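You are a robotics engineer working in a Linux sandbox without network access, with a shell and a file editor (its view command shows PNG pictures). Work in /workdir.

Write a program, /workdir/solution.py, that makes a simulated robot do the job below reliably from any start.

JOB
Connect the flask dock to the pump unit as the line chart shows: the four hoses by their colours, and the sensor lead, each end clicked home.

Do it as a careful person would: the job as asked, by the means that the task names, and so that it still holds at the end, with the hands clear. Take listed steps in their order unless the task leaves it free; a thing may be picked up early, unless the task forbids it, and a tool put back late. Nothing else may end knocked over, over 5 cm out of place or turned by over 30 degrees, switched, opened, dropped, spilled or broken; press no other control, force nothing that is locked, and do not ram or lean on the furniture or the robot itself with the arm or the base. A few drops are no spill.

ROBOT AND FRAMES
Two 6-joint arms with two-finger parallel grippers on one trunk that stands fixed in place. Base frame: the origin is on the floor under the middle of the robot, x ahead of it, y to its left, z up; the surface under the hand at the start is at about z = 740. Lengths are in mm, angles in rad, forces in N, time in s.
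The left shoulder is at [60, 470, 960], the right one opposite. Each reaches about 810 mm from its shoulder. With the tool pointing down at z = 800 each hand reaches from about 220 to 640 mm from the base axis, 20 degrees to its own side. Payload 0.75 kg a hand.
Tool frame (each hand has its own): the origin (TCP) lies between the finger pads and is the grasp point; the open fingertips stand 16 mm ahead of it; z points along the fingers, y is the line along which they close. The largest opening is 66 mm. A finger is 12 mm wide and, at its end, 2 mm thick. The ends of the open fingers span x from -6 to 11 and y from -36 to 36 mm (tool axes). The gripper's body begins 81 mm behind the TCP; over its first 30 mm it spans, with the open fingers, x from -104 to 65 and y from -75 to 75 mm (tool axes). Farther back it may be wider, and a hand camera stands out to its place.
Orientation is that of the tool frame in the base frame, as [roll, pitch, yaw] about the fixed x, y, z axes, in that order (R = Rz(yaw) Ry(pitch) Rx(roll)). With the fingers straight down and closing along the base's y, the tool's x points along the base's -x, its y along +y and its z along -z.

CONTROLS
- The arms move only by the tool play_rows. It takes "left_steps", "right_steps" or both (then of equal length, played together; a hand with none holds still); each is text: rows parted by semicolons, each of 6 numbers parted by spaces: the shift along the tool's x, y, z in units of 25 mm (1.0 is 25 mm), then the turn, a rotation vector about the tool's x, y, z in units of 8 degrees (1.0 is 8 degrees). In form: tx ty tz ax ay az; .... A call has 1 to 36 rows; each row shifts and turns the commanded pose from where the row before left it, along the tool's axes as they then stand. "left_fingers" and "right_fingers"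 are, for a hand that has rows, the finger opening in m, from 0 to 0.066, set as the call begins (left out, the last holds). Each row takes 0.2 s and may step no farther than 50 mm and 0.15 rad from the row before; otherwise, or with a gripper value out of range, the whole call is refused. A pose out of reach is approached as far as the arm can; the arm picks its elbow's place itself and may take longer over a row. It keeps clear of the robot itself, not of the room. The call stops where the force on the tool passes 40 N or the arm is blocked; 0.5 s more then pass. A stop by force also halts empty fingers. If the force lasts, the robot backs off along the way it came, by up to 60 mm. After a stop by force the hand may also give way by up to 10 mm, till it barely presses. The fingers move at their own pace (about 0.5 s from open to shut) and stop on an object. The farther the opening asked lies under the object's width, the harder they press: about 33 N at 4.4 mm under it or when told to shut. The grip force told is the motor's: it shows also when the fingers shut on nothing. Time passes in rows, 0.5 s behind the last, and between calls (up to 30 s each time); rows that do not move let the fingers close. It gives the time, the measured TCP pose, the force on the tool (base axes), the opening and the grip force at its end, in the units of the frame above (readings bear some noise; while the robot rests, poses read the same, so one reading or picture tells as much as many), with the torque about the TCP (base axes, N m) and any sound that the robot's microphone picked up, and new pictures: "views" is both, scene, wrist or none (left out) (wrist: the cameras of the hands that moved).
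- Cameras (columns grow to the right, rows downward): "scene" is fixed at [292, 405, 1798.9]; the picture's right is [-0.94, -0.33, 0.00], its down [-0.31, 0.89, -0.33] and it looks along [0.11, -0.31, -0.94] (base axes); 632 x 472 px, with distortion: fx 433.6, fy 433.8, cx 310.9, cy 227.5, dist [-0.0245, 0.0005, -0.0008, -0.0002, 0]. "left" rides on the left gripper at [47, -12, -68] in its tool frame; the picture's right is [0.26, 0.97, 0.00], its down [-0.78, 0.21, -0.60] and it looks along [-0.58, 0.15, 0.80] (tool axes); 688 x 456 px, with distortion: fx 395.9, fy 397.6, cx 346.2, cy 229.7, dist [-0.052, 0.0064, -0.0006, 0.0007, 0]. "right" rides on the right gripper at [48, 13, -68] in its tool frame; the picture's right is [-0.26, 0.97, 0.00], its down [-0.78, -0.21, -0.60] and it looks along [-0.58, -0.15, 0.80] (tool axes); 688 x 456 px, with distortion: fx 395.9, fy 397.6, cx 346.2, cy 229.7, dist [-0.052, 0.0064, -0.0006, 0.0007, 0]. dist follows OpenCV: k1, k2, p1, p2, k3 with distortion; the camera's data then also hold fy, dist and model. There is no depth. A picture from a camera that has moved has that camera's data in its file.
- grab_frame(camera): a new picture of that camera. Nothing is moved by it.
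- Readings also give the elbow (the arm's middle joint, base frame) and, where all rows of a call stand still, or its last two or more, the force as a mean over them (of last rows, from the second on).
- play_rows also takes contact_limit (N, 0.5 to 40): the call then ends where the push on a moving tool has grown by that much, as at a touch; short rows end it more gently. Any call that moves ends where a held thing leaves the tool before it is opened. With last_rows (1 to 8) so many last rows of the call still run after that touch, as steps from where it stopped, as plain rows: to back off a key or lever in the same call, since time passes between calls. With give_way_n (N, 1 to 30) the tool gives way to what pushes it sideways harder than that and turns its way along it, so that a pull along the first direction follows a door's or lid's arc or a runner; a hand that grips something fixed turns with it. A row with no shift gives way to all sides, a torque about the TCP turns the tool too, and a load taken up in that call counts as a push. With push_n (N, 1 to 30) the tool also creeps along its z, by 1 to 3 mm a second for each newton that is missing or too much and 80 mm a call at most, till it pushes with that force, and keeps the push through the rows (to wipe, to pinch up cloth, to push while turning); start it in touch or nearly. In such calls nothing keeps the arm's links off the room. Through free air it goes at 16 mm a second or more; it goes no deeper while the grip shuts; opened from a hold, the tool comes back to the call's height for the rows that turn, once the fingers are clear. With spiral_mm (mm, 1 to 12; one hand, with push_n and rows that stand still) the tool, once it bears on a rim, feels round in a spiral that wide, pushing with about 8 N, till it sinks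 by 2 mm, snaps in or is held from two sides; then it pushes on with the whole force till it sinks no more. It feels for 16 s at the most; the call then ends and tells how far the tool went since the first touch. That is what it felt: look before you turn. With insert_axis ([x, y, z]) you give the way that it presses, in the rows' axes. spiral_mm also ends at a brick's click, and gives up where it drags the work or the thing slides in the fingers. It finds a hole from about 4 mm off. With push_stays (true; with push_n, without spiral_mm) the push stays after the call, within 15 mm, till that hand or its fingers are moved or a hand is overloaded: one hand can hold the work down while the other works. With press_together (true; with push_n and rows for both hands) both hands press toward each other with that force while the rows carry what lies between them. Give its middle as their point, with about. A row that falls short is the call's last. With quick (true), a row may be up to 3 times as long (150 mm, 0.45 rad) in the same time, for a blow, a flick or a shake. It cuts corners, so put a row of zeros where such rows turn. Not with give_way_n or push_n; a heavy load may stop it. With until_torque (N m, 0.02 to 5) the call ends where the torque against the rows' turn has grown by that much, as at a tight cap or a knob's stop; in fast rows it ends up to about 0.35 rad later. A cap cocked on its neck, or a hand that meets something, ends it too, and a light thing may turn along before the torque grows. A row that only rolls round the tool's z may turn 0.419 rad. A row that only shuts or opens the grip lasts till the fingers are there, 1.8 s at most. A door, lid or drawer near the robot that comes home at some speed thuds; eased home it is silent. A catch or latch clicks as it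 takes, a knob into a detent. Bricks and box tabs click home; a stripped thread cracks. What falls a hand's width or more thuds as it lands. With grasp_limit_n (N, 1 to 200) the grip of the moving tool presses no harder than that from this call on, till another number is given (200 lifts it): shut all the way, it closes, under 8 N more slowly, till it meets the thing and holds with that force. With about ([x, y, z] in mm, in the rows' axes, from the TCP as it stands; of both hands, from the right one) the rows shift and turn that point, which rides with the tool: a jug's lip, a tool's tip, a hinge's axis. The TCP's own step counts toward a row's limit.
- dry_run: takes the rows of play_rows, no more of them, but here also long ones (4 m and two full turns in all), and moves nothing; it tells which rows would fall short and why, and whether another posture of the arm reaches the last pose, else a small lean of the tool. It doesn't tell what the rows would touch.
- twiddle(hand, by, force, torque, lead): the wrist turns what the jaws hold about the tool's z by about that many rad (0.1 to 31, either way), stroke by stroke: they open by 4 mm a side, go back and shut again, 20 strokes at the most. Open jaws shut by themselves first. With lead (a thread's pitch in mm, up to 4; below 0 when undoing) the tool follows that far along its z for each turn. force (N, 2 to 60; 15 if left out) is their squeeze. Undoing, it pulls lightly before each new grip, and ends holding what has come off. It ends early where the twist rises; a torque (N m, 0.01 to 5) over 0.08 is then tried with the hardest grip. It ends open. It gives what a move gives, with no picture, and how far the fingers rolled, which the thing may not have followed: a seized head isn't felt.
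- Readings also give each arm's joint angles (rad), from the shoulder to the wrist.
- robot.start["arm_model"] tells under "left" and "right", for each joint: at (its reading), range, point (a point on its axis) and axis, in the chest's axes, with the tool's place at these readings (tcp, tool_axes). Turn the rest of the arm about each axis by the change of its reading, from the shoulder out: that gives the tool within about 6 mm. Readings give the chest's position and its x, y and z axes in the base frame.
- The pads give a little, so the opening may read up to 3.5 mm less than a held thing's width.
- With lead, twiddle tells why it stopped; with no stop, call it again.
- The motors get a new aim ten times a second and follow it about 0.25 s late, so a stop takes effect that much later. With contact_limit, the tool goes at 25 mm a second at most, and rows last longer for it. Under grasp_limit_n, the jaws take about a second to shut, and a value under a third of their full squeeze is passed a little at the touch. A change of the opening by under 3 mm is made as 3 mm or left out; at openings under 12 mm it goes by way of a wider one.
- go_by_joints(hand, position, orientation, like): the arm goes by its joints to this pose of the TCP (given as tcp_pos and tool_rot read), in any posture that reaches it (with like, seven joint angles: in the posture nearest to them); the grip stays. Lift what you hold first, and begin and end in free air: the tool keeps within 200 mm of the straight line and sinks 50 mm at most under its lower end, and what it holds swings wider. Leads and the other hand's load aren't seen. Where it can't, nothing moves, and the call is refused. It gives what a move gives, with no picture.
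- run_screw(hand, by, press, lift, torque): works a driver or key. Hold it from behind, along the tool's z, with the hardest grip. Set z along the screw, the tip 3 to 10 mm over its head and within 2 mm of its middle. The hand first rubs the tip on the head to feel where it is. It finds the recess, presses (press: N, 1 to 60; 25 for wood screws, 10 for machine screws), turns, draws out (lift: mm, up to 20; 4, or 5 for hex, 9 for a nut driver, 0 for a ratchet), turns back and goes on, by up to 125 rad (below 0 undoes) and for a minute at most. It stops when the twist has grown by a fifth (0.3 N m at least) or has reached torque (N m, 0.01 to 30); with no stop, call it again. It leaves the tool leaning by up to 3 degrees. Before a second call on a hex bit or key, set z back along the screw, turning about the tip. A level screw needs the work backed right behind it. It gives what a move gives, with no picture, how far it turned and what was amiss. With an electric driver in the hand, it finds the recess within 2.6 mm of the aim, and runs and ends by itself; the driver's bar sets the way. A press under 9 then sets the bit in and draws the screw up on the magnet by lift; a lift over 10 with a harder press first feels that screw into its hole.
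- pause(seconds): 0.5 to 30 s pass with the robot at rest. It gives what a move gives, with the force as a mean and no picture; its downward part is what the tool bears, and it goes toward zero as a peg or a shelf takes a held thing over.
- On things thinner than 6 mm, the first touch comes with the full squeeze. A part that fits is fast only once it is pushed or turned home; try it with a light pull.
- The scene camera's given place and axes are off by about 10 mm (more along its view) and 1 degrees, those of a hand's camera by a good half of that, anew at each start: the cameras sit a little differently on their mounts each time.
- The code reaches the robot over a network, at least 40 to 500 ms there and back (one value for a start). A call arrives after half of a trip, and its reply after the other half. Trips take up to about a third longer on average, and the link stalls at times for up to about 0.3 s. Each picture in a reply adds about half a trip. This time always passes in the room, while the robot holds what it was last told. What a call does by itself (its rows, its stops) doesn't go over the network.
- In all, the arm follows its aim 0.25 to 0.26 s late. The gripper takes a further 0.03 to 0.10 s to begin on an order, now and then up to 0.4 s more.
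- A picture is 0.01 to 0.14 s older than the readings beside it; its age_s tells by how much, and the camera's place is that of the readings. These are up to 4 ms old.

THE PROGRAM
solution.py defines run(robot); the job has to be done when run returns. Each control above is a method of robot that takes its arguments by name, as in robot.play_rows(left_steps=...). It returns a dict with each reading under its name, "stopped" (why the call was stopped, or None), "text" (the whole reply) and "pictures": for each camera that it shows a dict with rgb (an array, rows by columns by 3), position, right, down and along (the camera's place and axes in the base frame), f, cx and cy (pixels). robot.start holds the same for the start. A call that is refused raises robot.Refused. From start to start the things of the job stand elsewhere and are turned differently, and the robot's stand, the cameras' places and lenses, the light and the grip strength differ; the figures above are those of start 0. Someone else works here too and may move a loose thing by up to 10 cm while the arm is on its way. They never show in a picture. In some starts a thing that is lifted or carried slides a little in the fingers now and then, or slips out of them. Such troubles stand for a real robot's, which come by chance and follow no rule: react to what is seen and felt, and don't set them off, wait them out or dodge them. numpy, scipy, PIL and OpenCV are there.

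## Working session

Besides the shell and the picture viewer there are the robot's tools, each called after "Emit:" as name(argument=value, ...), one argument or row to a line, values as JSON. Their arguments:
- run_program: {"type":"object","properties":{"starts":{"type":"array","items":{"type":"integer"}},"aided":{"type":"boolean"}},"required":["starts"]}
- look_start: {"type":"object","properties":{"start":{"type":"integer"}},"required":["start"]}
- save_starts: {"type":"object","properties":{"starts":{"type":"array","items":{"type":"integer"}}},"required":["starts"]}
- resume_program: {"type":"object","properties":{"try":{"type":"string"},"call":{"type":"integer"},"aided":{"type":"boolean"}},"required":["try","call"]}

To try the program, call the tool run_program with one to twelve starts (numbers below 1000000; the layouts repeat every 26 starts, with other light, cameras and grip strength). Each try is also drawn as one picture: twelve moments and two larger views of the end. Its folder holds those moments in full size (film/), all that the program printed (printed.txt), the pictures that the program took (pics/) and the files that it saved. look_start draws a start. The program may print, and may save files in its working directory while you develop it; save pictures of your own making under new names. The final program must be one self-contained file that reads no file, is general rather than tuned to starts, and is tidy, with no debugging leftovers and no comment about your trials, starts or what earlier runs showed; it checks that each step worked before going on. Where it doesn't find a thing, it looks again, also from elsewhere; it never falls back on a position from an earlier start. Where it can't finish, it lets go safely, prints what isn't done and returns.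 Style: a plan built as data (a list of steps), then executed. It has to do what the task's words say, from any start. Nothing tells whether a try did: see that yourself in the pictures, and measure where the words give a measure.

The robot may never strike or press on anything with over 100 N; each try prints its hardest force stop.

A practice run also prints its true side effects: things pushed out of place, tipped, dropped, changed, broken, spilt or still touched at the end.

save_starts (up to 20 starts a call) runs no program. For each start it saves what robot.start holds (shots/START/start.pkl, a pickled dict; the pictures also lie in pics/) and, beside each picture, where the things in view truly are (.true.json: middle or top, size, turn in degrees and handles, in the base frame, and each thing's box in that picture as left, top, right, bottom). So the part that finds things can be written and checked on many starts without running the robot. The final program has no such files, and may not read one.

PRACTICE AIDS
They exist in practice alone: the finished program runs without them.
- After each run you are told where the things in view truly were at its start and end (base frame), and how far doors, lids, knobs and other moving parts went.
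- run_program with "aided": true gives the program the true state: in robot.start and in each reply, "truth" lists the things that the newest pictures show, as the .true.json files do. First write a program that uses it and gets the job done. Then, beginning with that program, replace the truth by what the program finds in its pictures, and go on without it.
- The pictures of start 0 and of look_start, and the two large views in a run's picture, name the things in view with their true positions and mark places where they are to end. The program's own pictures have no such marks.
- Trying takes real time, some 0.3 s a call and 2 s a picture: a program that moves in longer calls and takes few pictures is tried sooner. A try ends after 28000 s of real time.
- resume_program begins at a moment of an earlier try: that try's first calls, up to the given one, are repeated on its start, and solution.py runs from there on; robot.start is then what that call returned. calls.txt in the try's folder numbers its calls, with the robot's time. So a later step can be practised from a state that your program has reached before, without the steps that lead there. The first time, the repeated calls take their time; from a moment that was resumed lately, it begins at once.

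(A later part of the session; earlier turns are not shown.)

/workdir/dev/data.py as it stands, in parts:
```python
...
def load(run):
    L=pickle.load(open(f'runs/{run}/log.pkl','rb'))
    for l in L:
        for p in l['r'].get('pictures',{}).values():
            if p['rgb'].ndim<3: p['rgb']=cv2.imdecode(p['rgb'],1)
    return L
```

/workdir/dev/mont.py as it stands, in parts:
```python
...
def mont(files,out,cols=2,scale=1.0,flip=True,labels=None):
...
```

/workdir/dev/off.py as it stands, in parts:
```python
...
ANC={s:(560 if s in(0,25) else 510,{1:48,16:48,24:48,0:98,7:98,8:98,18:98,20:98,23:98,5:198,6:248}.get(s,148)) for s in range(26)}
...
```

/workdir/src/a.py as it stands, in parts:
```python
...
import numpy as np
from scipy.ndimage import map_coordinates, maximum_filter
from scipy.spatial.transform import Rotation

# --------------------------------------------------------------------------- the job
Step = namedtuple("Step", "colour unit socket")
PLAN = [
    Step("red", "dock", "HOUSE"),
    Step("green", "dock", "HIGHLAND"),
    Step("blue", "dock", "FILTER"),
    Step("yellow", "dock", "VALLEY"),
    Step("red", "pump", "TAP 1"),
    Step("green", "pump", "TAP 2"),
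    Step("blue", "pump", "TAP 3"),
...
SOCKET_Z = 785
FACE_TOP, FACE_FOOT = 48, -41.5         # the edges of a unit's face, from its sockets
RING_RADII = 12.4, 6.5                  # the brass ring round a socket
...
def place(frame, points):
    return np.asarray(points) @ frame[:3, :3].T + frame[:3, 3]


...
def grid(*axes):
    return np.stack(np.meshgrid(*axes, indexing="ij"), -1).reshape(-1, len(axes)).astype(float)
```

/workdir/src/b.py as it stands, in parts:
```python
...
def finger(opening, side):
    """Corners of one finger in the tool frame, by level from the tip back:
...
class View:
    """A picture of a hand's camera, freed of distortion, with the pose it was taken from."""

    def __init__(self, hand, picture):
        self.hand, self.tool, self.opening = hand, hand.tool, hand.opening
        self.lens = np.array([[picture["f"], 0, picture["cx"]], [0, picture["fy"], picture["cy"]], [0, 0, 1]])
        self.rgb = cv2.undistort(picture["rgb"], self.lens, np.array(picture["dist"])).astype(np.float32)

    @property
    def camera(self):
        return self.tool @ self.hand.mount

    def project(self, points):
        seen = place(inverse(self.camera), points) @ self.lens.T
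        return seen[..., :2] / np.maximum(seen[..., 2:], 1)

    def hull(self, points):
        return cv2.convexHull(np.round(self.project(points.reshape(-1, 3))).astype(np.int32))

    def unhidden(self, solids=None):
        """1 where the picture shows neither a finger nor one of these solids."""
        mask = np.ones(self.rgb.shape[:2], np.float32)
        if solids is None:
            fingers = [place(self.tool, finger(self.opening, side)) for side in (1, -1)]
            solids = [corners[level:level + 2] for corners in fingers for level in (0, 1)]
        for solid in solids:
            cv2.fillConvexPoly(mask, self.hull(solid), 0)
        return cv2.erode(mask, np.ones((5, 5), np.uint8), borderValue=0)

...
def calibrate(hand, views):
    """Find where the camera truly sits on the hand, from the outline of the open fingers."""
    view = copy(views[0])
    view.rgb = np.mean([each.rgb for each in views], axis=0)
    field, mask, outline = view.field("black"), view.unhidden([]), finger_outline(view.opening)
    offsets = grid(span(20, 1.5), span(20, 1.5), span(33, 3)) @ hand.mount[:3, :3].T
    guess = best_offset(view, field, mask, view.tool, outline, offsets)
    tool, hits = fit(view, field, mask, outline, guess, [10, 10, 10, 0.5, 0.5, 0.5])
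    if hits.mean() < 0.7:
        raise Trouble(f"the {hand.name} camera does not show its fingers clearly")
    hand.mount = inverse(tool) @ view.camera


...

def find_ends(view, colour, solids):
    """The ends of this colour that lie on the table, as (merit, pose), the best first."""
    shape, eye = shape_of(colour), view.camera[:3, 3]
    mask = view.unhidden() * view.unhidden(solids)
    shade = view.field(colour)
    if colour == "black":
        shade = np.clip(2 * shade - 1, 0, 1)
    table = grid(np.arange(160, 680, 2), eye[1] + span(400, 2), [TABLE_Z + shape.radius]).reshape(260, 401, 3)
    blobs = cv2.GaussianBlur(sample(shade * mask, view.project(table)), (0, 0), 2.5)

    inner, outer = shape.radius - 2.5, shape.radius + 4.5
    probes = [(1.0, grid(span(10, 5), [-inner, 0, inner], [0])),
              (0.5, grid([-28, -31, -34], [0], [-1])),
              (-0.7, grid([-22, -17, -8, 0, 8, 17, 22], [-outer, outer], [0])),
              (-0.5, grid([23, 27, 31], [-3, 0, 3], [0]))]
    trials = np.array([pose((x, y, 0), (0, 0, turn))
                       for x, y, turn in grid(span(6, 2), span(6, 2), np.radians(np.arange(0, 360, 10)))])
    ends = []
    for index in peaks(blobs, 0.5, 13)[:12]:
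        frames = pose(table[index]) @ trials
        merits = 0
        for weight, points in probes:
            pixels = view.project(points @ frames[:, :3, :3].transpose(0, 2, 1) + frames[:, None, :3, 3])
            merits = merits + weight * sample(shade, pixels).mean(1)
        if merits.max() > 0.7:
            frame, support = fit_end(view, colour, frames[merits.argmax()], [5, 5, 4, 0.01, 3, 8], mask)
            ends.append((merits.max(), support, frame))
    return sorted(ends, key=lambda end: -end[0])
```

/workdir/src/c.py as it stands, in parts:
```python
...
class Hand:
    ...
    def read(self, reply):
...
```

View /workdir/start0/pics/000_scene.png

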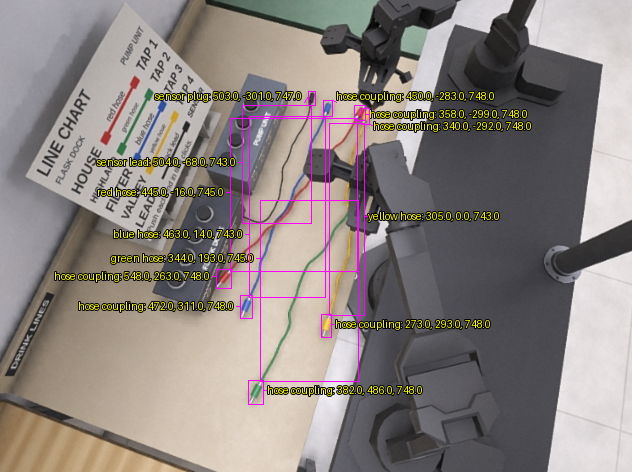

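```bash
cd /workdir; ls runs | tr '\n' ' '; echo; ls runs/018_start0 2>/dev/null; ls shots | tr '\n' ' '; cat dev/exp4.py; cat dev/t5.py; cat dev/mont.py
```

```text
002_start1 004_start0 005_start1 005_start2 006_start0 006_start1 006_start2 006_start3 006_start4 006_start5 006_start6 006_start7 007_start1 008_start1 009_start1 010_start5 011_start1 012_start1 013_start1 014_start1 015_start16 016_start16 017_start16 018_start10 018_start15 018_start16 018_start17 018_start21 018_start23 018_start25 018_start6 
0 1 10 11 12 13 14 15 16 17 18 19 2 20 21 22 23 24 25 3 4 5 6 7 8 9 
K=np.array([155,250,370,82,184,50.])
def run(robot):
    try:
        a=Arm(robot,'right');b=Arm(robot,'left');N='sensor plug'
        b.go([330,400,1050],ori(0))
        c=np.array([431,-394,747.]);R=ori(-90,22)
        g=np.array([1,0,13.])
        a.go(c+[0,0,120]-R@g,R,fingers=66,tag='hover',views='wrist')
        a.go(c+[0,0,60]-R@g,R,fingers=30,tag='hover',views='wrist')
        a.go(c+[0,0,25]-R@g,R,tag='low',views='wrist')
        a.go(c+[0,0,-1]-R@g,R,step=5,tag='touch',views='wrist')
        a.play([a.cmd]*5,fingers=0,tag='shut',views='wrist')
        a.go(a.p+[0,0,70],R,tag='lift',views='wrist')
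        if a.r["right_opening"]<10: return
        R=ori(0,23)
        a.go([420,-265,815],R,tag='carry',views='wrist')
        a.go([450,-265,797],R,views='wrist',tag='stand');t=nearest(a.r,a.p,N);say(t)
        for x in (468,475,481):
            a.go(a.p+np.array([x,-275.5,785.3])-t['centre'],R,step=10,views='wrist',tag='front');t=nearest(a.r,a.p,N);say(t)
        r=robot.play_rows(right_steps='; '.join(['0 0 0 0 0 0']*3),push_n=20,spiral_mm=3,insert_axis=(a.R.T@[1,0,0]).tolist(),views='wrist')
        a.read(r);a.note('spiral');say(r['text'][:600].replace('\n',' | '));say(nearest(a.r,a.p,N))
        a.play([a.cmd]*3,tag='still',views='wrist');say(nearest(a.r,a.p,N))
        a.play([a.cmd]*3,fingers=30,tag='open',views='wrist');say(nearest(a.r,a.p,N))
        a.go(a.p+[-30,0,60],R,tag='away',views='wrist');say(nearest(a.r,a.p,N))
    finally: save()
from off import *
from scipy.optimize import least_squares
D=pickle.load(open('dev/obs018.pkl','rb'))
for run in RUNS:
    L=pickle.load(open(f'runs/{run}/log.pkl','rb'));st=int(run.split('start')[1]);rob=types.SimpleNamespace(start=L[0]['r'])
    for n in('left','right'):
        h=Hand(rob,n);obs,mount=D[st,n];Q={o[0]:o[1] for o in obs}
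        def errs(x,sel=None):
            C={k:h.forward(q+x[:6]/1e3)[0]@mount@pose(turn=x[6:9]/1e3) for k,q in Q.items()};out=[]
            for k,q,P,c,kind in obs:
                s=place(inverse(C[k]),np.atleast_2d(P));e=s[:,:2]-c[:2]/c[2]*s[:,2:];out.append(e[norm(e,axis=1).argmin()])
            return np.array(out)
        ring=np.array([o[4]==0 for o in obs]);x=np.zeros(9);sg=np.r_[[40]*6,[4]*3]
        x=least_squares(lambda x:np.r_[errs(x)[ring].ravel(),x/sg*3],x).x
        for fs in(10,2): x=least_squares(lambda x:np.r_[errs(x).ravel(),x/sg],x,loss='cauchy',f_scale=fs).x
        e0=norm(errs(x*0),axis=1);e=norm(errs(x),axis=1)
        print(st,n[0],len(obs),'before %.0f'%np.median(e0),'after',np.percentile(e,[50,90,100]),np.round(x).astype(int))
import sys,cv2,numpy as np,os
def mont(files,out,cols=2,scale=1.0,flip=True,labels=None):
    ims=[]
    for k,f in enumerate(files):
        im=cv2.imread(f) if isinstance(f,str) else f
        if flip and not (isinstance(f,str) and ('scene' in f or 'film' in f)): im=im[::-1,::-1]
        im=cv2.resize(np.ascontiguousarray(im),None,fx=scale,fy=scale,interpolation=cv2.INTER_AREA if scale<1 else cv2.INTER_CUBIC)
        lab=labels[k] if labels else (os.path.basename(f)[:-4] if isinstance(f,str) else str(k))
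        cv2.putText(im,lab,(3,16),0,0.55,(0,0,255),2)
        ims.append(im)
    H=max(i.shape[0] for i in ims);W=max(i.shape[1] for i in ims)
    ims=[cv2.copyMakeBorder(i,0,H-i.shape[0],0,W-i.shape[1],0) for i in ims]
    while len(ims)%cols: ims.append(np.zeros_like(ims[0]))
    cv2.imwrite(out,np.vstack([np.hstack(ims[k:k+cols]) for k in range(0,len(ims),cols)]))
if __name__=='__main__':
    d=sys.argv[1];cols=int(sys.argv[2]);sc=float(sys.argv[3])
    mont([f'{d}/pics/{n}.png' for n in sys.argv[4:]],'view/m.png',cols,sc)
```

```bash
cd /workdir; cat dev/data.py; python3 -c "
import sys;sys.path.insert(0,'dev')
import data
for r in ('013_start1','017_start16','009_start1'):
    L=data.load(r)
    print(r,[(i,l['tag']) for i,l in enumerate(L) if l['r'].get('pictures')])
"; cat runs/017_start16/out.txt | cut -c1-220 | head -40
```

```text
import pickle,cv2,numpy as np
def load(run):
    L=pickle.load(open(f'runs/{run}/log.pkl','rb'))
    for l in L:
        for p in l['r'].get('pictures',{}).values():
            if p['rgb'].ndim<3: p['rgb']=cv2.imdecode(p['rgb'],1)
    return L
013_start1 [(7, 'stand'), (8, 'front'), (9, 'front'), (10, 'front'), (11, 'in'), (12, 'in'), (13, 'in'), (14, 'in'), (15, 'in'), (16, 'in'), (17, 'in'), (18, 'push5,0'), (19, 'push10,0'), (20, 'push14,0'), (21, 'push14,-1'), (22, 'push14,-2'), (23, 'push14,-3'), (24, 'push14,-4'), (25, 'push14,-5'), (26, 'push14,-6'), (27, 'push14,-7'), (28, 'push14,-6'), (29, 'push14,-5'), (30, 'push14,-4'), (31, 'push14,-3'), (32, 'push14,-2'), (33, 'push14,-1'), (34, 'push14,0'), (35, 'push14,1'), (36, 'push14,2'), (37, 'push14,3'), (38, 'push20,-3'), (39, 'push25,-3'), (40, 'push12,-3'), (41, 'push0,-3'), (42, 'push-5,-3'), (43, 'push-10,-3'), (44, 'push-15,-3'), (45, 'push-20,-3'), (46, 'push-25,-3'), (47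, 'push-30,-3')]
017_start16 [(1, 'hover'), (2, 'hover'), (3, 'low'), (4, 'touch'), (5, 'shut'), (6, 'lift'), (7, 'carry'), (8, 'stand'), (9, 'front'), (10, 'front'), (11, 'front'), (12, 'spiral'), (13, 'still'), (14, 'open'), (15, 'away')]
009_start1 [(7, 'stand'), (8, 'front'), (9, 'front'), (10, 'front'), (13, 'push'), (16, 'push'), (19, 'push'), (22, 'push'), (24, 'pushed')]
1  t 3.6 p [ 328.4  399.1 1049.3] cmd-p [-1.2  2.6  3.8] lag [-4 14  0 17 -3 -5] F [4.4, -1.3, 2.7] op 65.9 0.0  
     miss [-1.6 -0.9 -0.7] [-1.  -0.1 -0.1]
2 hover t 8.1 p [ 430.7 -389.4  875.6] cmd-p [ 3.2 -1.3 -2.2] lag [ -1 -14   9  17  -1 -14] F [-4.7, -2.7, 0.3] op 65.9 0.1  
     miss [-0.3  0.7 -3.8] [ 0.6  0.6 -0.1]
3 hover t 9.6 p [ 428.5 -389.2  818.9] cmd-p [-2.8 -2.  -7.7] lag [ -6 -19  -7  21   5 -18] F [0.4, 0.2, 2.0] op 30.0 0.0  
     miss [-2.5  0.9 -0.5] [ 0.4  0.6 -0.2]
4 low t 10.8 p [ 428.9 -389.3  782.5] cmd-p [-2.9 -2.1 -6. ] lag [ -5 -17  -3  18  -2 -14] F [0.7, -0.3, 2.1] op 30.0 0.1  
     miss [-2.1  0.8 -1.9] [ 0.2  0.2 -0. ]
5 touch t 12.8 p [ 431.8 -386.4  758.2] cmd-p [ 2.6 -2.4 -3.6] lag [  1 -16   9  20  -1  -8] F [-4.0, -2.8, 4.2] op 29.8 0.1  
     miss [ 0.8  3.7 -0.2] [ 0.3 -0.3 -0.2]
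6 shut t 14.7 p [ 432.2 -386.4  757.8] cmd-p [ 2.2 -2.4 -3.2] lag [  1 -14   7  20  -1  -8] F [-4.7, -2.6, 3.9] op 12.6 32.6  
7 lift t 16.1 p [ 433.2 -384.6  828. ] cmd-p [ 5.8 -1.7 13.5] lag [  2  26  10  16 -15   3] F [-0.1, 1.5, -2.9] op 12.6 33.0  
     miss [1.  1.8 0.2] [ 0.4 -0.4 -0.2]
8 carry t 20.7 p [ 419.5 -264.6  818.1] cmd-p [-0.   0.8  5.8] lag [ -3  18 -10  18   6 -10] F [3.9, 2.5, -2.8] op 12.6 33.2  
     miss [-0.5  0.4  3.1] [-0.2 -0.1  0.4]
9 stand t 22.1 p [ 448.8 -265.1  794. ] cmd-p [ 3.4 -0.6 -3.3] lag [  5 -15  11   6   1   1] F [-3.2, -1.4, 0.8] op 12.6 33.0  
     miss [-1.2 -0.1 -3. ] [-0.3  0.2  0.2]
{'name': 'sensor plug', 'centre': [453.0, -275.0, 780.0], 'size': [14.0, 14.0, 48.0], 'yaw': 20.0, 'tilt': 89, 'foot_top_z': [772.0, 788.0]}
10 front t 23.3 p [ 462.3 -265.2  797.9] cmd-p [ 3.6 -3.1 -3.8] lag [  8 -15  11  10  -4  -3] F [-4.7, -2.4, 1.2] op 12.6 32.5  
     miss [-1.5  0.4 -1.4] [-0.5  0.2  0.4]
{'name': 'sensor plug', 'centre': [466.0, -275.0, 784.0], 'size': [14.0, 14.0, 48.0], 'yaw': 22.0, 'tilt': 89, 'foot_top_z': [776.0, 792.0]}
11 front t 24.4 p [ 471.2 -264.8  798.4] cmd-p [ 2.9 -3.9 -3.8] lag [ 10 -13   9  -1  -3  13] F [-4.3, -1.2, 1.1] op 12.6 33.0  
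     miss [-0.1  0.9 -0.8] [-0.3 -0.1 -0. ]
{'name': 'sensor plug', 'centre': [475.0, -275.0, 784.0], 'size': [14.0, 14.0, 48.0], 'yaw': 13.0, 'tilt': 89, 'foot_top_z': [777.0, 792.0]}
12 front t 25.5 p [ 477.6 -266.2  799.8] cmd-p [ 2.5 -2.7 -4.3] lag [  8 -14   9  -2  -1  10] F [-5.1, -2.5, 1.2] op 12.6 32.6  
     miss [ 0.4 -0.9  0.1] [-0.3 -0.1 -0. ]
{'name': 'sensor plug', 'centre': [481.0, -276.0, 786.0], 'size': [14.0, 14.0, 48.0], 'yaw': 10.0, 'tilt': 89, 'foot_top_z': [778.0, 793.0]}
13 spiral t 30.7 p [ 494.3 -269.3  799. ] cmd-p [-14.2   0.4  -3.5] lag [ -25   28  -84  109   69 -124] F [-2.2, 0.9, 6.0] op 12.6 33.1 stopped in row 3 (right hand): it sank and bears again, or is held from two sides; t
clock: 30.7 | left_tcp_pos: [328.3, 399.1, 1049.2] | left_tool_rot: [-3.121, 0.002, -3.141] | left_ft_force: [0.5, -1.0, 1.0] | left_mean force: [4.77, -1.81, 2.45] | left_moment: [0.03, 0.03, 0.02] | left_opening: 65.9 
{'name': 'sensor plug', 'centre': [496.0, -278.0, 785.0], 'size': [14.0, 14.0, 48.0], 'yaw': -91.0, 'tilt': 90, 'foot_top_z': [778.0, 792.0]}
14 still t 32.0 p [ 494.2 -269.3  799. ] cmd-p [-14.1   0.4  -3.5] lag [ -25   28  -84  108   70 -121] F [-0.6, -0.2, 4.2] op 12.6 32.7  
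{'name': 'sensor plug', 'centre': [496.0, -278.0, 785.0], 'size': [14.0, 14.0, 48.0], 'yaw': -93.0, 'tilt': 90, 'foot_top_z': [778.0, 792.0]}
15 open t 33.5 p [ 495.1 -270.1  799.3] cmd-p [-15.    1.2  -3.8] lag [ -26   28  -84  101   70 -118] F [-0.5, 0.5, -0.7] op 30.4 0.0  
{'name': 'sensor plug', 'centre': [496.0, -278.0, 785.0], 'size': [14.0, 14.0, 48.0], 'yaw': -94.0, 'tilt': 90, 'foot_top_z': [778.0, 792.0]}
16 away t 35.0 p [ 483.6 -272.8  862.9] cmd-p [-19.4   1.2   6.3] lag [ -33   72 -105   68   66  -90] F [5.5, 3.0, -2.1] op 30.4 0.1  
     miss [18.5 -2.7  3.6] [-0.3  1.8 -0.6]
{'name': 'sensor plug', 'centre': [496.0, -278.0, 785.0], 'size': [14.0, 14.0, 48.0], 'yaw': -94.0, 'tilt': 90, 'foot_top_z': [778.0, 792.0]}
```

```bash
cd /workdir; cat > /tmp/v1.py <<'E'
import sys;sys.path.insert(0,'dev')
import data,cv2
from mont import mont
L=data.load('017_start16');M=data.load('013_start1')
ims=[list(L[i]['r']['pictures'].values())[0]['rgb'][...,::-1] for i in (2,3,6,9)]+[list(M[i]['r']['pictures'].values())[0]['rgb'][...,::-1] for i in (7,10)]
mont(ims,'view/m.png',2,1.0)
E
python3 /tmp/v1.py
```

```text
(no output)
```

View /workdir/view/m.png

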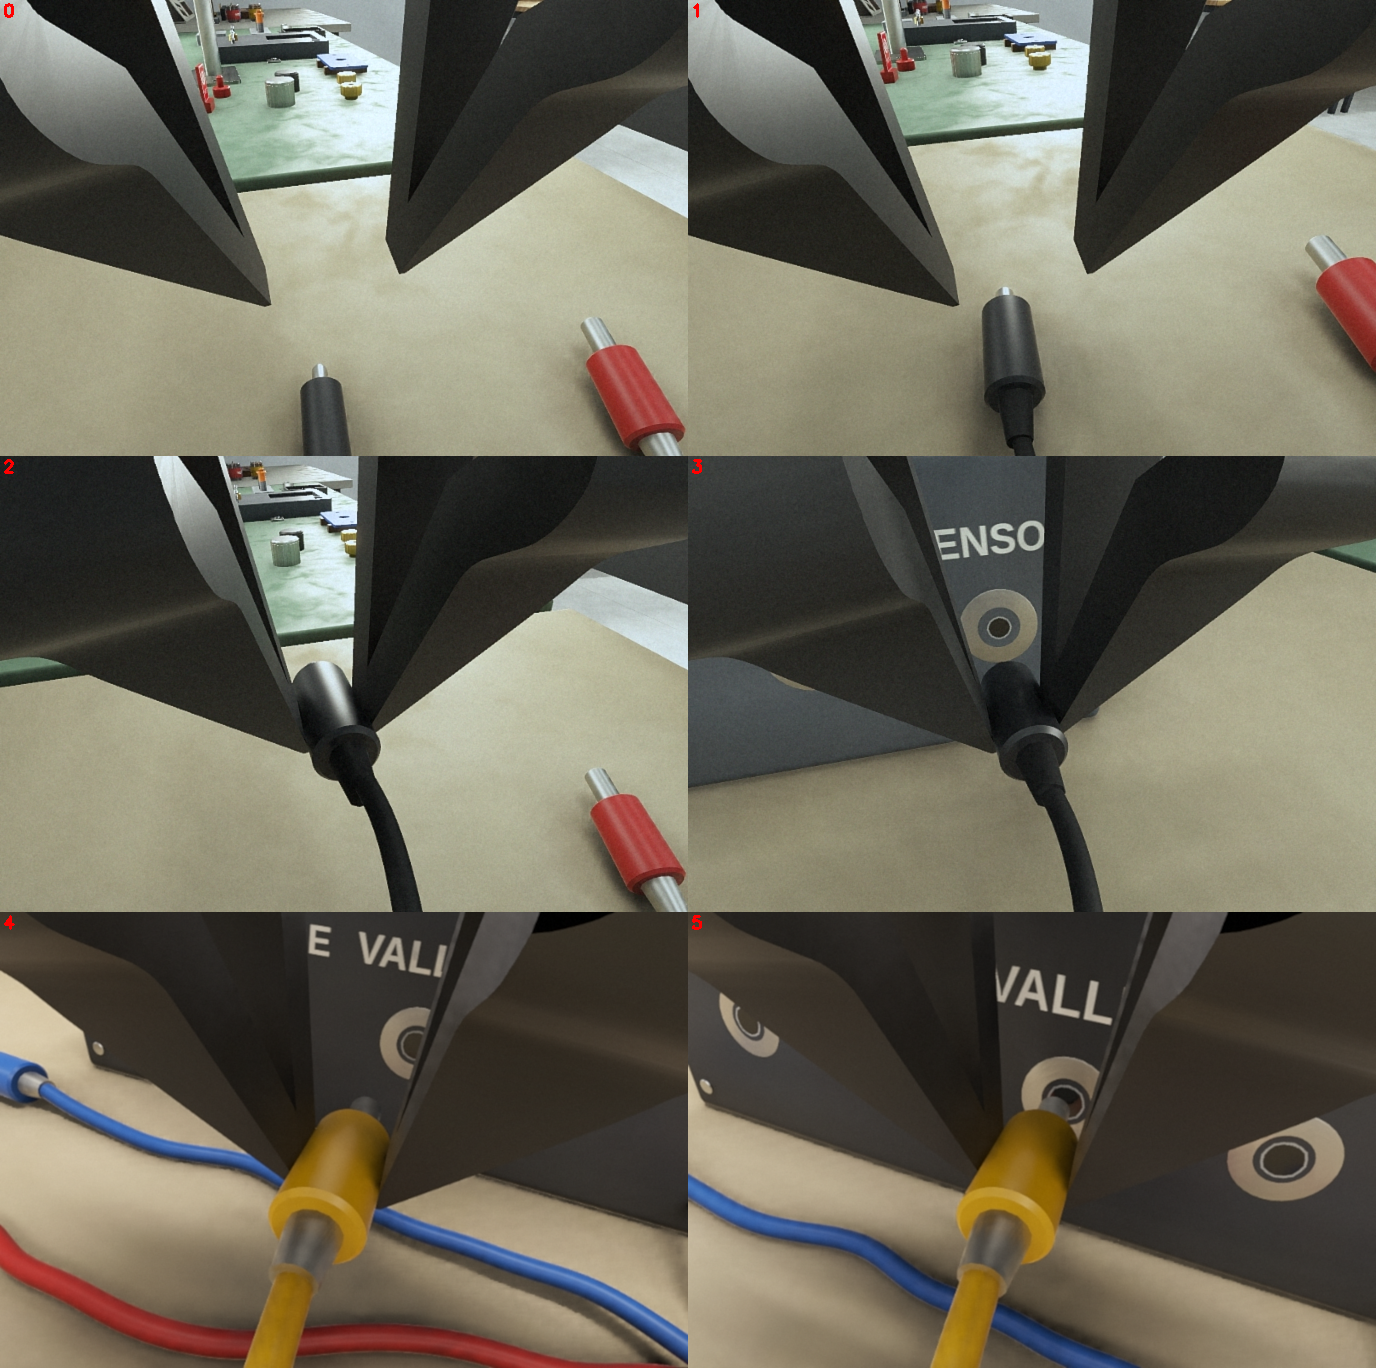

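```bash
cd /workdir; ls shots/0 shots/0/pics; cat > dev/lay.py <<'E'
from off import *
import json
def layout(st):
    T={}
    for f in glob.glob(f'shots/{st}/pics/*.true.json'):
        j=json.load(open(f))
        for t in (j['things'] if isinstance(j,dict) else j):
            if t['name'] in('hose coupling','sensor plug'): T[tuple(np.round(t['centre']))]=t
    return list(T.values())
if __name__=='__main__':
    for st in range(26):
        F,a=ANC[st];T=sorted(layout(st),key=lambda t:-t['centre'][1])
        print(st,F,a,' '.join('%s(%d,%d,%d)'%('P' if 'plug' in t['name'] else '',F-t['centre'][0],t['centre'][1]-a,t['yaw']) for t in T))
E
python3 dev/lay.py
```

```text
shots/0:
pics
start.pkl

shots/0/pics:
000_left.json
000_left.png
000_left.true.json
000_right.json
000_right.png
000_right.true.json
000_scene.json
000_scene.png
000_scene.true.json
0 560 98 (178,388,-9) (88,213,179) (287,195,-170) (12,165,162) (110,-381,-178) (220,-390,-1) (202,-397,-13) P(57,-399,-174)
1 510 48 (109,360,6) (161,324,177) (34,264,177) (209,208,178) (31,-228,4) (272,-259,-46) (80,-326,-1) (210,-385,0) P(50,-400,-180)
2 510 148 (166,353,-174) (60,328,-9) (44,216,1) (268,141,13) (236,-230,-178) (183,-250,169) (25,-378,-1) P(63,-390,-178) (118,-423,-128)
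3 510 148 (227,381,-179) (157,315,-158) (81,296,-16) (178,163,-6) (245,-212,-14) (26,-261,3) (133,-295,179) P(72,-304,-179) (233,-428,-8)
4 510 148 (46,362,-4) (98,270,-178) (168,268,-175) (242,147,-170) (80,-232,-3) P(73,-304,-1) (132,-325,-164) (93,-325,-47) (166,-442,-5)
5 510 198 (72,353,3) (141,330,178) (285,299,-174) (47,130,173) (138,-215,-164) (27,-248,12) (251,-294,-9) P(41,-413,-176) (95,-454,-2)
6 510 248 (161,330,-179) (89,270,-172) (281,239,-174) (141,176,-5) (182,-263,-4) (21,-321,-161) (245,-354,-9) P(23,-395,180) (119,-416,1)
7 510 98 (208,276,-180) (39,259,176) (287,183,-174) (90,152,-4) (238,-317,-4) (98,-332,-171) P(83,-404,-178) (249,-410,-8) (168,-436,-13)
8 510 98 (225,215,-163) (292,208,-176) (125,120,-165) (38,104,-112) (110,-368,-169) (279,-386,-11) P(31,-393,-175) (24,-463,-4) (92,-469,0)
9 510 148 (229,396,-174) (126,312,-170) (182,242,-176) (67,183,4) (186,-197,-8) (103,-276,8) (174,-352,-1) P(96,-380,-174) (18,-408,0)
10 510 148 (285,310,-176) (28,268,-178) (224,245,-171) (41,198,-8) (270,-284,-11) (18,-326,-161) (162,-346,5) (118,-391,-10) P(43,-445,174)
11 510 148 (162,326,-1) (246,304,-176) (231,201,-74) (83,178,172) (27,-225,9) (163,-268,-3) (241,-392,-5) (176,-409,-140) P(74,-430,-177)
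12 510 148 (168,316,175) (113,312,180) (50,223,177) (106,138,5) (243,-274,-19) (158,-279,-13) (140,-362,-13) P(44,-442,4) (119,-454,176)
13 510 148 (273,337,-175) (154,313,180) (58,281,177) (25,183,-114) (245,-257,-9) (186,-280,-5) (89,-312,-7) (125,-396,-12) P(74,-419,175)
14 510 148 (161,334,174) (217,290,-1) (58,175,-10) (109,170,171) (245,-254,-20) (209,-304,-175) P(90,-394,178) (150,-412,-12) (218,-414,-169)
15 510 148 (208,360,177) (92,284,-173) (214,196,-178) (13,130,-32) (265,-231,-18) (15,-305,3) (228,-398,-3) P(38,-412,173) (160,-439,180)
16 510 48 (227,379,-171) (169,305,-115) (37,293,-175) (150,157,-67) (193,-209,2) (282,-277,-94) (124,-289,-18) (177,-429,-122) P(79,-442,-5)
17 510 148 (212,349,-175) (66,339,179) (284,196,-171) (117,172,177) (17,-239,-9) (187,-244,-14) P(91,-376,177) (224,-395,4) (161,-420,-20)
18 510 98 (136,320,-178) (211,286,-177) (272,241,-178) (148,160,-5) (127,-273,-169) (208,-308,-1) (275,-353,-12) (190,-433,-7) P(84,-433,176)
19 510 148 (60,378,168) (117,357,2) (242,165,-179) (166,156,-4) (239,-184,-97) (33,-231,-173) P(66,-422,174) (260,-429,-16) (200,-437,-7)
20 510 98 (172,350,178) (136,306,-175) (293,295,-177) (131,115,-18) (166,-241,1) (102,-287,-3) (288,-299,-12) P(79,-383,-176) (256,-466,175)
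21 510 148 (135,361,4) (59,218,-174) (288,199,-170) (188,179,-176) (85,-231,2) (8,-374,-167) (218,-391,5) (172,-415,-11) P(54,-442,13)
22 510 148 (251,290,-179) (97,239,-177) (47,205,-176) (150,173,-6) (101,-355,-2) (19,-389,-168) (204,-419,-8) P(63,-434,177)
23 510 98 (-2,286,166) (35,275,-22) (129,249,15) (235,170,-1) (114,-296,-13) (283,-298,148) (19,-319,-179) (151,-415,-4) P(87,-442,-8)
24 510 48 (204,360,180) (30,291,174) (181,186,-176) (238,156,-3) (232,-234,-17) (102,-298,-174) (170,-408,0) P(23,-428,178) (260,-438,-5)
25 560 148 (251,234,178) (193,219,-167) (68,200,4) (120,153,-21) (293,-359,-16) (141,-373,2) (17,-392,2) P(56,-416,-174) (206,-429,-178)
```

```bash
cd /workdir; python3 - <<'E'
import json,glob
for f in sorted(glob.glob('shots/6/pics/*.true.json')):
    j=json.load(open(f))
    for t in (j['things'] if isinstance(j,dict) else j):
        if 'coupling' not in t['name']: print(f[-20:],{k:v for k,v in t.items() if k!='box'})
import pickle
s=pickle.load(open('shots/6/start.pkl','rb'));print(s['arm_model']['left']);print(s['chest position'])
E
grep -h dry runs/0*/out.txt | cut -c1-260 | sort | uniq | head -12
```

```text
s/000_left.true.json {'name': 'red hose', 'centre': [372.0, 128.0, 743.0], 'corners': [[367.0, 400.0, 748.0], [389.0, -143.0, 748.0], [389.0, -143.0, 748.0], [367.0, 400.0, 748.0]], 'top_z': 748.0}
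s/000_left.true.json {'name': 'green hose', 'centre': [247.0, 191.0, 743.0], 'corners': [[230.0, 462.0, 748.0], [263.0, -81.0, 748.0], [263.0, -81.0, 748.0], [230.0, 462.0, 748.0]], 'top_z': 748.0}
s/000_left.true.json {'name': 'blue hose', 'centre': [455.0, 222.0, 743.0], 'corners': [[424.0, 493.0, 748.0], [486.0, -48.0, 748.0], [486.0, -48.0, 748.0], [424.0, 493.0, 748.0]], 'top_z': 748.0}
s/000_left.true.json {'name': 'yellow hose', 'centre': [338.0, 282.0, 743.0], 'corners': [[328.0, 10.0, 748.0], [328.0, 10.0, 748.0], [348.0, 554.0, 748.0], [348.0, 554.0, 748.0]], 'top_z': 748.0}
s/000_left.true.json {'name': 'sensor lead', 'centre': [448.0, 78.0, 744.0], 'corners': [[487.0, -125.0, 747.0], [487.0, -125.0, 747.0], [510.0, 248.0, 754.0], [465.0, 237.0, 749.0]], 'top_z': 754.0}
s/000_left.true.json {'name': 'sensor plug', 'centre': [487.0, -147.0, 747.0], 'size': [14.0, 14.0, 48.0], 'yaw': 180.0, 'tilt': 90, 'foot_top_z': [740.0, 754.0]}
/000_right.true.json {'name': 'red hose', 'centre': [372.0, 128.0, 743.0], 'corners': [[367.0, 400.0, 748.0], [389.0, -143.0, 748.0], [389.0, -143.0, 748.0], [367.0, 400.0, 748.0]], 'top_z': 748.0}
/000_right.true.json {'name': 'green hose', 'centre': [247.0, 191.0, 743.0], 'corners': [[230.0, 462.0, 748.0], [263.0, -81.0, 748.0], [263.0, -81.0, 748.0], [230.0, 462.0, 748.0]], 'top_z': 748.0}
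/000_right.true.json {'name': 'blue hose', 'centre': [455.0, 222.0, 743.0], 'corners': [[424.0, 493.0, 748.0], [486.0, -48.0, 748.0], [486.0, -48.0, 748.0], [424.0, 493.0, 748.0]], 'top_z': 748.0}
/000_right.true.json {'name': 'yellow hose', 'centre': [338.0, 282.0, 743.0], 'corners': [[328.0, 10.0, 748.0], [328.0, 10.0, 748.0], [348.0, 554.0, 748.0], [348.0, 554.0, 748.0]], 'top_z': 748.0}
/000_right.true.json {'name': 'sensor lead', 'centre': [448.0, 78.0, 744.0], 'corners': [[487.0, -125.0, 747.0], [487.0, -125.0, 747.0], [510.0, 248.0, 754.0], [465.0, 237.0, 749.0]], 'top_z': 754.0}
/000_right.true.json {'name': 'sensor plug', 'centre': [487.0, -147.0, 747.0], 'size': [14.0, 14.0, 48.0], 'yaw': 180.0, 'tilt': 90, 'foot_top_z': [740.0, 754.0]}
/000_scene.true.json {'name': 'red hose', 'centre': [372.0, 128.0, 743.0], 'corners': [[367.0, 400.0, 748.0], [389.0, -143.0, 748.0], [389.0, -143.0, 748.0], [367.0, 400.0, 748.0]], 'top_z': 748.0}
/000_scene.true.json {'name': 'green hose', 'centre': [247.0, 191.0, 743.0], 'corners': [[230.0, 462.0, 748.0], [263.0, -81.0, 748.0], [263.0, -81.0, 748.0], [230.0, 462.0, 748.0]], 'top_z': 748.0}
/000_scene.true.json {'name': 'blue hose', 'centre': [455.0, 222.0, 743.0], 'corners': [[424.0, 493.0, 748.0], [486.0, -48.0, 748.0], [486.0, -48.0, 748.0], [424.0, 493.0, 748.0]], 'top_z': 748.0}
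/000_scene.true.json {'name': 'yellow hose', 'centre': [338.0, 282.0, 743.0], 'corners': [[328.0, 10.0, 748.0], [328.0, 10.0, 748.0], [348.0, 554.0, 748.0], [348.0, 554.0, 748.0]], 'top_z': 748.0}
/000_scene.true.json {'name': 'sensor lead', 'centre': [448.0, 78.0, 744.0], 'corners': [[487.0, -125.0, 747.0], [487.0, -125.0, 747.0], [510.0, 248.0, 754.0], [465.0, 237.0, 749.0]], 'top_z': 754.0}
/000_scene.true.json {'name': 'sensor plug', 'centre': [487.0, -147.0, 747.0], 'size': [14.0, 14.0, 48.0], 'yaw': 180.0, 'tilt': 90, 'foot_top_z': [740.0, 754.0]}
{'at': [0.44314, -0.15027, 0.0, 1.54497, -0.00087, 1.7579, 0.44279], 'range': [[-3.05433, 3.05433], [-1.81514, 1.22173], [0.0, 0.0], [0.03491, 3.10669], [-3.05433, 3.05433], [-1.8326, 2.19911], [-3.05433, 3.05433]], 'point': [[60.0, 470.0, -48.0], [60.0, 470.0, 0.0], [60.0, 470.0, 0.0], [72.6, 464.0, 305.5], [250.5, 379.6, 340.6], [339.5, 337.4, 358.1], [338.4, 337.9, 253.3]], 'axis': [[0.0, 0.0, -1.0], [0.4288, 0.9034, 0.0], [0.0, 0.0, 0.0], [0.4288, 0.9034, 0.0], [-0.8895, 0.4221, -0.1751], [0.4286, 0.9035, 0.0008], [0.0097, -0.0055, 0.9999]], 'slides': [False, False, False, False, False, False, False], 'tcp': [337.6, 338.5, 158.3], 'tool_axes': [[-1.0, -0.0006, 0.0089], [-0.0005, 1.0, 0.0055], [-0.0089, 0.0055, -0.9999]]}
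[0.1, -0.0, 959.9]
```

```bash
cd /workdir; cp -r src src_old1
python3 - <<'E'
import re
a=open('src/a.py').read()
a=a.replace('48, -41.5 ','48, -42.7 ')
a=a.replace('from scipy.ndimage import map_coordinates, maximum_filter\n','from scipy.ndimage import map_coordinates, maximum_filter\nfrom scipy.optimize import least_squares\n')
a=a.replace('''    Step("red", "dock", "HOUSE"),
    Step("green", "dock", "HIGHLAND"),
    Step("blue", "dock", "FILTER"),
    Step("yellow", "dock", "VALLEY"),
''','''    Step("green", "dock", "HIGHLAND"),
    Step("yellow", "dock", "VALLEY"),
    Step("red", "dock", "HOUSE"),
    Step("blue", "dock", "FILTER"),
''')
a+='''

def box(xs, ys, zs):
    """The corners of a box with these limits."""
    return grid(xs, ys, zs)
'''
open('src/a.py','w').write(a)

b=open('src/b.py').read()
b=b.replace('self.hand, self.tool, self.opening = hand, hand.tool, hand.opening','self.hand, self.joints, self.opening = hand, hand.joints, hand.opening')
b=b.replace('''    @property
    def camera(self):
''','''    @property
    def tool(self):
        return self.hand.tool_at(self.joints)

    @property
    def camera(self):
''')
b=b.replace('''    def unhidden(self, solids=None):
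        """1 where the picture shows neither a finger nor one of these solids."""
        mask = np.ones(self.rgb.shape[:2], np.float32)
        if solids is None:
            fingers = [place(self.tool, finger(self.opening, side)) for side in (1, -1)]
            solids = [corners[level:level + 2] for corners in fingers for level in (0, 1)]
        for solid in solids:
''','''    def unhidden(self, solids=(), fingers=True):
        """1 where the picture shows neither a finger nor one of these solids."""
        mask = np.ones(self.rgb.shape[:2], np.float32)
        solids = list(solids)
        for side in (1, -1) if fingers else ():
            corners = place(self.tool, finger(self.opening, side))
            solids += [corners[:2], corners[1:]]
        for solid in solids:
''')
b=b.replace('view.unhidden([])','view.unhidden(fingers=False)')
b=b.replace('''def find_ends(view, colour, solids):''','''def find_ends(view, colour, mask):''').replace('''    mask = view.unhidden() * view.unhidden(solids)
''','')
open('src/b.py','w').write(b)
E
sed -n 1,60p src/b.py | head -70 >/dev/null; python3 - <<'E'
import time,sys
sys.path.insert(0,'/workdir/dev')
import os;os.chdir('/workdir')
import pickle,numpy as np
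L=pickle.load(open('runs/018_start6/log.pkl','rb'))
print([k for k in L[1]['r']]);print([k for k in L[3]['r']]);print(L[3]['call'])
import glob
for f in glob.glob('runs/*/log.pkl'):
    L=pickle.load(open(f,'rb'))
    for l in L:
        if l.get('call')=='dry_run': print(f,l);break
E
grep -l dry_run dev/*.py; grep -h -A3 dry_run dev/exp*.py | head -20
```

```text
['stopped', 'clock', 'left_tcp_pos', 'left_tool_rot', 'left_ft_force', 'left_moment', 'left_opening', 'left_grip_force', 'left_joint angles', 'left_elbow', 'right_tcp_pos', 'right_tool_rot', 'right_ft_force', 'right_moment', 'right_opening', 'right_grip_force', 'right_joint angles', 'right_elbow', "right joints allow a turn about the tool's z of", 'chest position', 'chest axes', 'truth', 'pictures']
['stopped', 'taken', 'truth', 'pictures']
grab_frame
dev/off.py
dev/wrap.py
```

```bash
cd /workdir; cat > /tmp/t.py <<'E'
import pickle,numpy as np
from scipy.spatial.transform import Rotation as Ro
np.set_printoptions(precision=2,suppress=True)
L=pickle.load(open('runs/018_start6/log.pkl','rb'))
for l in L:
    r=l['r']
    if 'left_tcp_pos' in r: last=r
    for n,p in r.get('pictures',{}).items():
        if n=='scene':continue
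        R=Ro.from_euler('xyz',last[n+'_tool_rot']).as_matrix();C=np.transpose([p['right'],p['down'],p['along']])
        print(n,R.T@(np.array(p['position'])-last[n+'_tcp_pos']),np.degrees(Ro.from_matrix(R.T@C).as_rotvec()),p.get('age_s'))
print(p['right'],last['left_tool_rot'],last['left_joint angles'])
E
python3 /tmp/t.py; grep -rl "fall short" runs/*/ --include=*.txt | head; grep -h "fall short" runs/0[01]*/printed.txt runs/0[01]*/out.txt | cut -c1-400 | head -5
```

```text
right [ 48.25  14.02 -68.35] [-25.67 -33.32 100.9 ] 0.029
left [ 46.8  -12.68 -66.14] [-31.22 -23.95  72.49] 0.038
left [ 47.04 -13.18 -65.9 ] [-31.03 -23.92  72.48] 0.027
left [ 47.23 -11.9  -65.82] [-31.25 -23.97  72.46] 0.026
left [ 47.34 -11.9  -66.05] [-31.13 -23.9   72.51] 0.024
left [ 47.01 -12.29 -66.36] [-31.18 -23.88  72.43] 0.032
left [ 46.94 -13.04 -65.38] [-31.24 -24.12  72.52] 0.031
left [ 47.32 -13.25 -66.03] [-31.21 -24.    72.53] 0.029
left [ 46.93 -13.11 -66.37] [-31.13 -23.96  72.47] 0.028
right [ 47.94  14.46 -67.92] [-25.52 -33.37 100.95] 0.048
right [ 48.44  14.39 -68.07] [-25.76 -33.46 100.88] 0.047
right [ 48.19  14.19 -68.28] [-25.68 -33.31 100.94] 0.045
right [ 48.12  13.8  -68.04] [-25.77 -33.33 100.82] 0.043
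right [ 48.13  13.46 -68.17] [-25.6  -33.35 100.85] 0.04
right [ 48.49  12.91 -68.07] [-25.71 -33.38 100.88] 0.037
[ 0.25  0.97 -0.  ] [-3.14, -0.342, -3.14] [0.22, -0.138, 0.0, 1.794, 0.079, 1.82, 0.229]
runs/005_start1/printed.txt
runs/005_start2/printed.txt
runs/010_start5/out.txt
{'stopped': None, 'text': 'left hand would fall short: row 2 (row 2: joint 2 at its end (1 is at the shoulder); short by 528.0 mm and 0.0 rad; no clear posture reaches the last pose from here)', 'left hand would fall short': 'row 2 (row 2: joint 2 at its end (1 is at the shoulder); short by 528.0 mm and 0.0 rad; no clear posture reaches the last pose from here)', 'pictures': {}}
{'stopped': None, 'text': 'left hand would fall short: row 2 (row 2: joint 2 at its end (1 is at the shoulder); short by 542.0 mm and 0.0 rad; no clear posture reaches the last pose from here)', 'left hand would fall short': 'row 2 (row 2: joint 2 at its end (1 is at the shoulder); short by 542.0 mm and 0.0 rad; no clear posture reaches the last pose from here)', 'pictures': {}}
left [225, 497, 758] 23 0 left hand would fall short: row 1 (row 1: the arm would meet the robot's body; short by 55.0 mm and 0.262 rad; no clear posture reaches the last pose from here; it does w [0.3, 0.23, 2.76, -0.97, 0.47, 2.81]
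left [225, 497, 758] 23 -15 left hand would fall short: row 1 (row 1: the arm would meet the robot's body; short by 81.0 mm and 0.419 rad; no clear posture reaches the last pose from here; it does w [0.41, 0.25, 2.9, -1.74, 0.48, 3.78]
left [217, 393, 758] 23 0 left hand would fall short: row 1 (row 1: the arm would meet the robot's body; short by 51.0 mm and 0.262 rad; no clear posture reaches the last pose from here; it does w [0.78, 0.28, 2.59, -0.5, 0.62, 2.81]
```

```bash
cd /workdir; grep -E "^(left|right) \[" runs/010_start5/out.txt | sed -E 's/(left|right) hand would fall short: row 1 \(row 1://; s/; no clear.*//; s/; the last.*//' | cut -c1-120 | head -60
```

```text
left [225, 497, 758] 23 0  the arm would meet the robot's body; short by 55.0 mm and 0.262 rad
left [225, 497, 758] 23 15 every row is in reach [0.23, 0.31, 2.59, -0.56, 0.66, 2.27]
left [225, 497, 758] 23 -15  the arm would meet the robot's body; short by 81.0 mm and 0.419 rad
left [217, 393, 758] 23 0  the arm would meet the robot's body; short by 51.0 mm and 0.262 rad
left [217, 393, 758] 23 15  the arm would meet the robot's body; short by 31.0 mm and 0.157 rad
left [217, 393, 758] 23 -15  the arm would meet the robot's body; short by 66.0 mm and 0.349 rad
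left [218, 306, 758] 23 0  the arm would meet the robot's body; short by 52.0 mm and 0.244 rad
left [218, 306, 758] 23 15  the arm would meet the robot's body; short by 30.0 mm and 0.14 rad
left [218, 306, 758] 23 -15  the arm would meet the robot's body; short by 66.0 mm and 0.332 rad
left [349, 578, 758] 23 0 every row is in reach [-0.1, 0.38, 2.33, -0.85, 0.54, 2.23]
left [349, 578, 758] 23 15 every row is in reach [-0.09, 0.48, 2.15, -0.59, 0.82, 1.9]
left [349, 578, 758] 23 -15 every row is in reach [-0.12, 0.34, 2.51, -1.61, 0.37, 3.06]
right [250, -390, 758] 23 0  the arm would meet the robot's body; short by 12.0 mm and 0.105 rad
right [250, -390, 758] 23 15  the arm would meet the robot's body; short by 32.0 mm and 0.314 rad
right [250, -390, 758] 23 -15 every row is in reach [-0.29, -2.94, 2.63, -2.93, -2.58, -1.93]
right [222, -201, 758] 23 0  the arm would meet the robot's body; short by 13.0 mm and 0.105 rad
right [222, -201, 758] 23 15  the arm would meet the robot's body; short by 57.0 mm and 0.471 rad
right [222, -201, 758] 23 -15 every row is in reach [1.03, 0.61, 1.87, 0.0, 1.14, 2.54]
right [230, -470, 758] 23 0  the arm would meet the robot's body; short by 57.0 mm and 0.541 rad
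right [230, -470, 758] 23 15  the arm would meet the robot's body; short by 84.0 mm and 0.82 rad
right [230, -470, 758] 23 -15 every row is in reach [0.34, -3.65, 4.12, -1.27, 2.84, 0.66]
right [372, -17, 758] 23 0  joint 2 at its end (1 is at the shoulder); short by 19.0 mm and 0.105 rad
right [372, -17, 758] 23 15 every row is in reach [1.11, 1.22, 0.6, 2.74, -1.59, -0.36]
right [372, -17, 758] 23 -15  joint 2 at its end (1 is at the shoulder); short by 49.0 mm and 0.279 rad
right [490, -50, 758] 23 0  joint 2 at its end (1 is at the shoulder); short by 58.0 mm and 0.332 rad
right [490, -50, 758] 23 15  joint 2 at its end (1 is at the shoulder); short by 28.0 mm and 0.157 rad
right [490, -50, 758] 23 -15  joint 2 at its end (1 is at the shoulder); short by 95.0 mm and 0.524 rad
```

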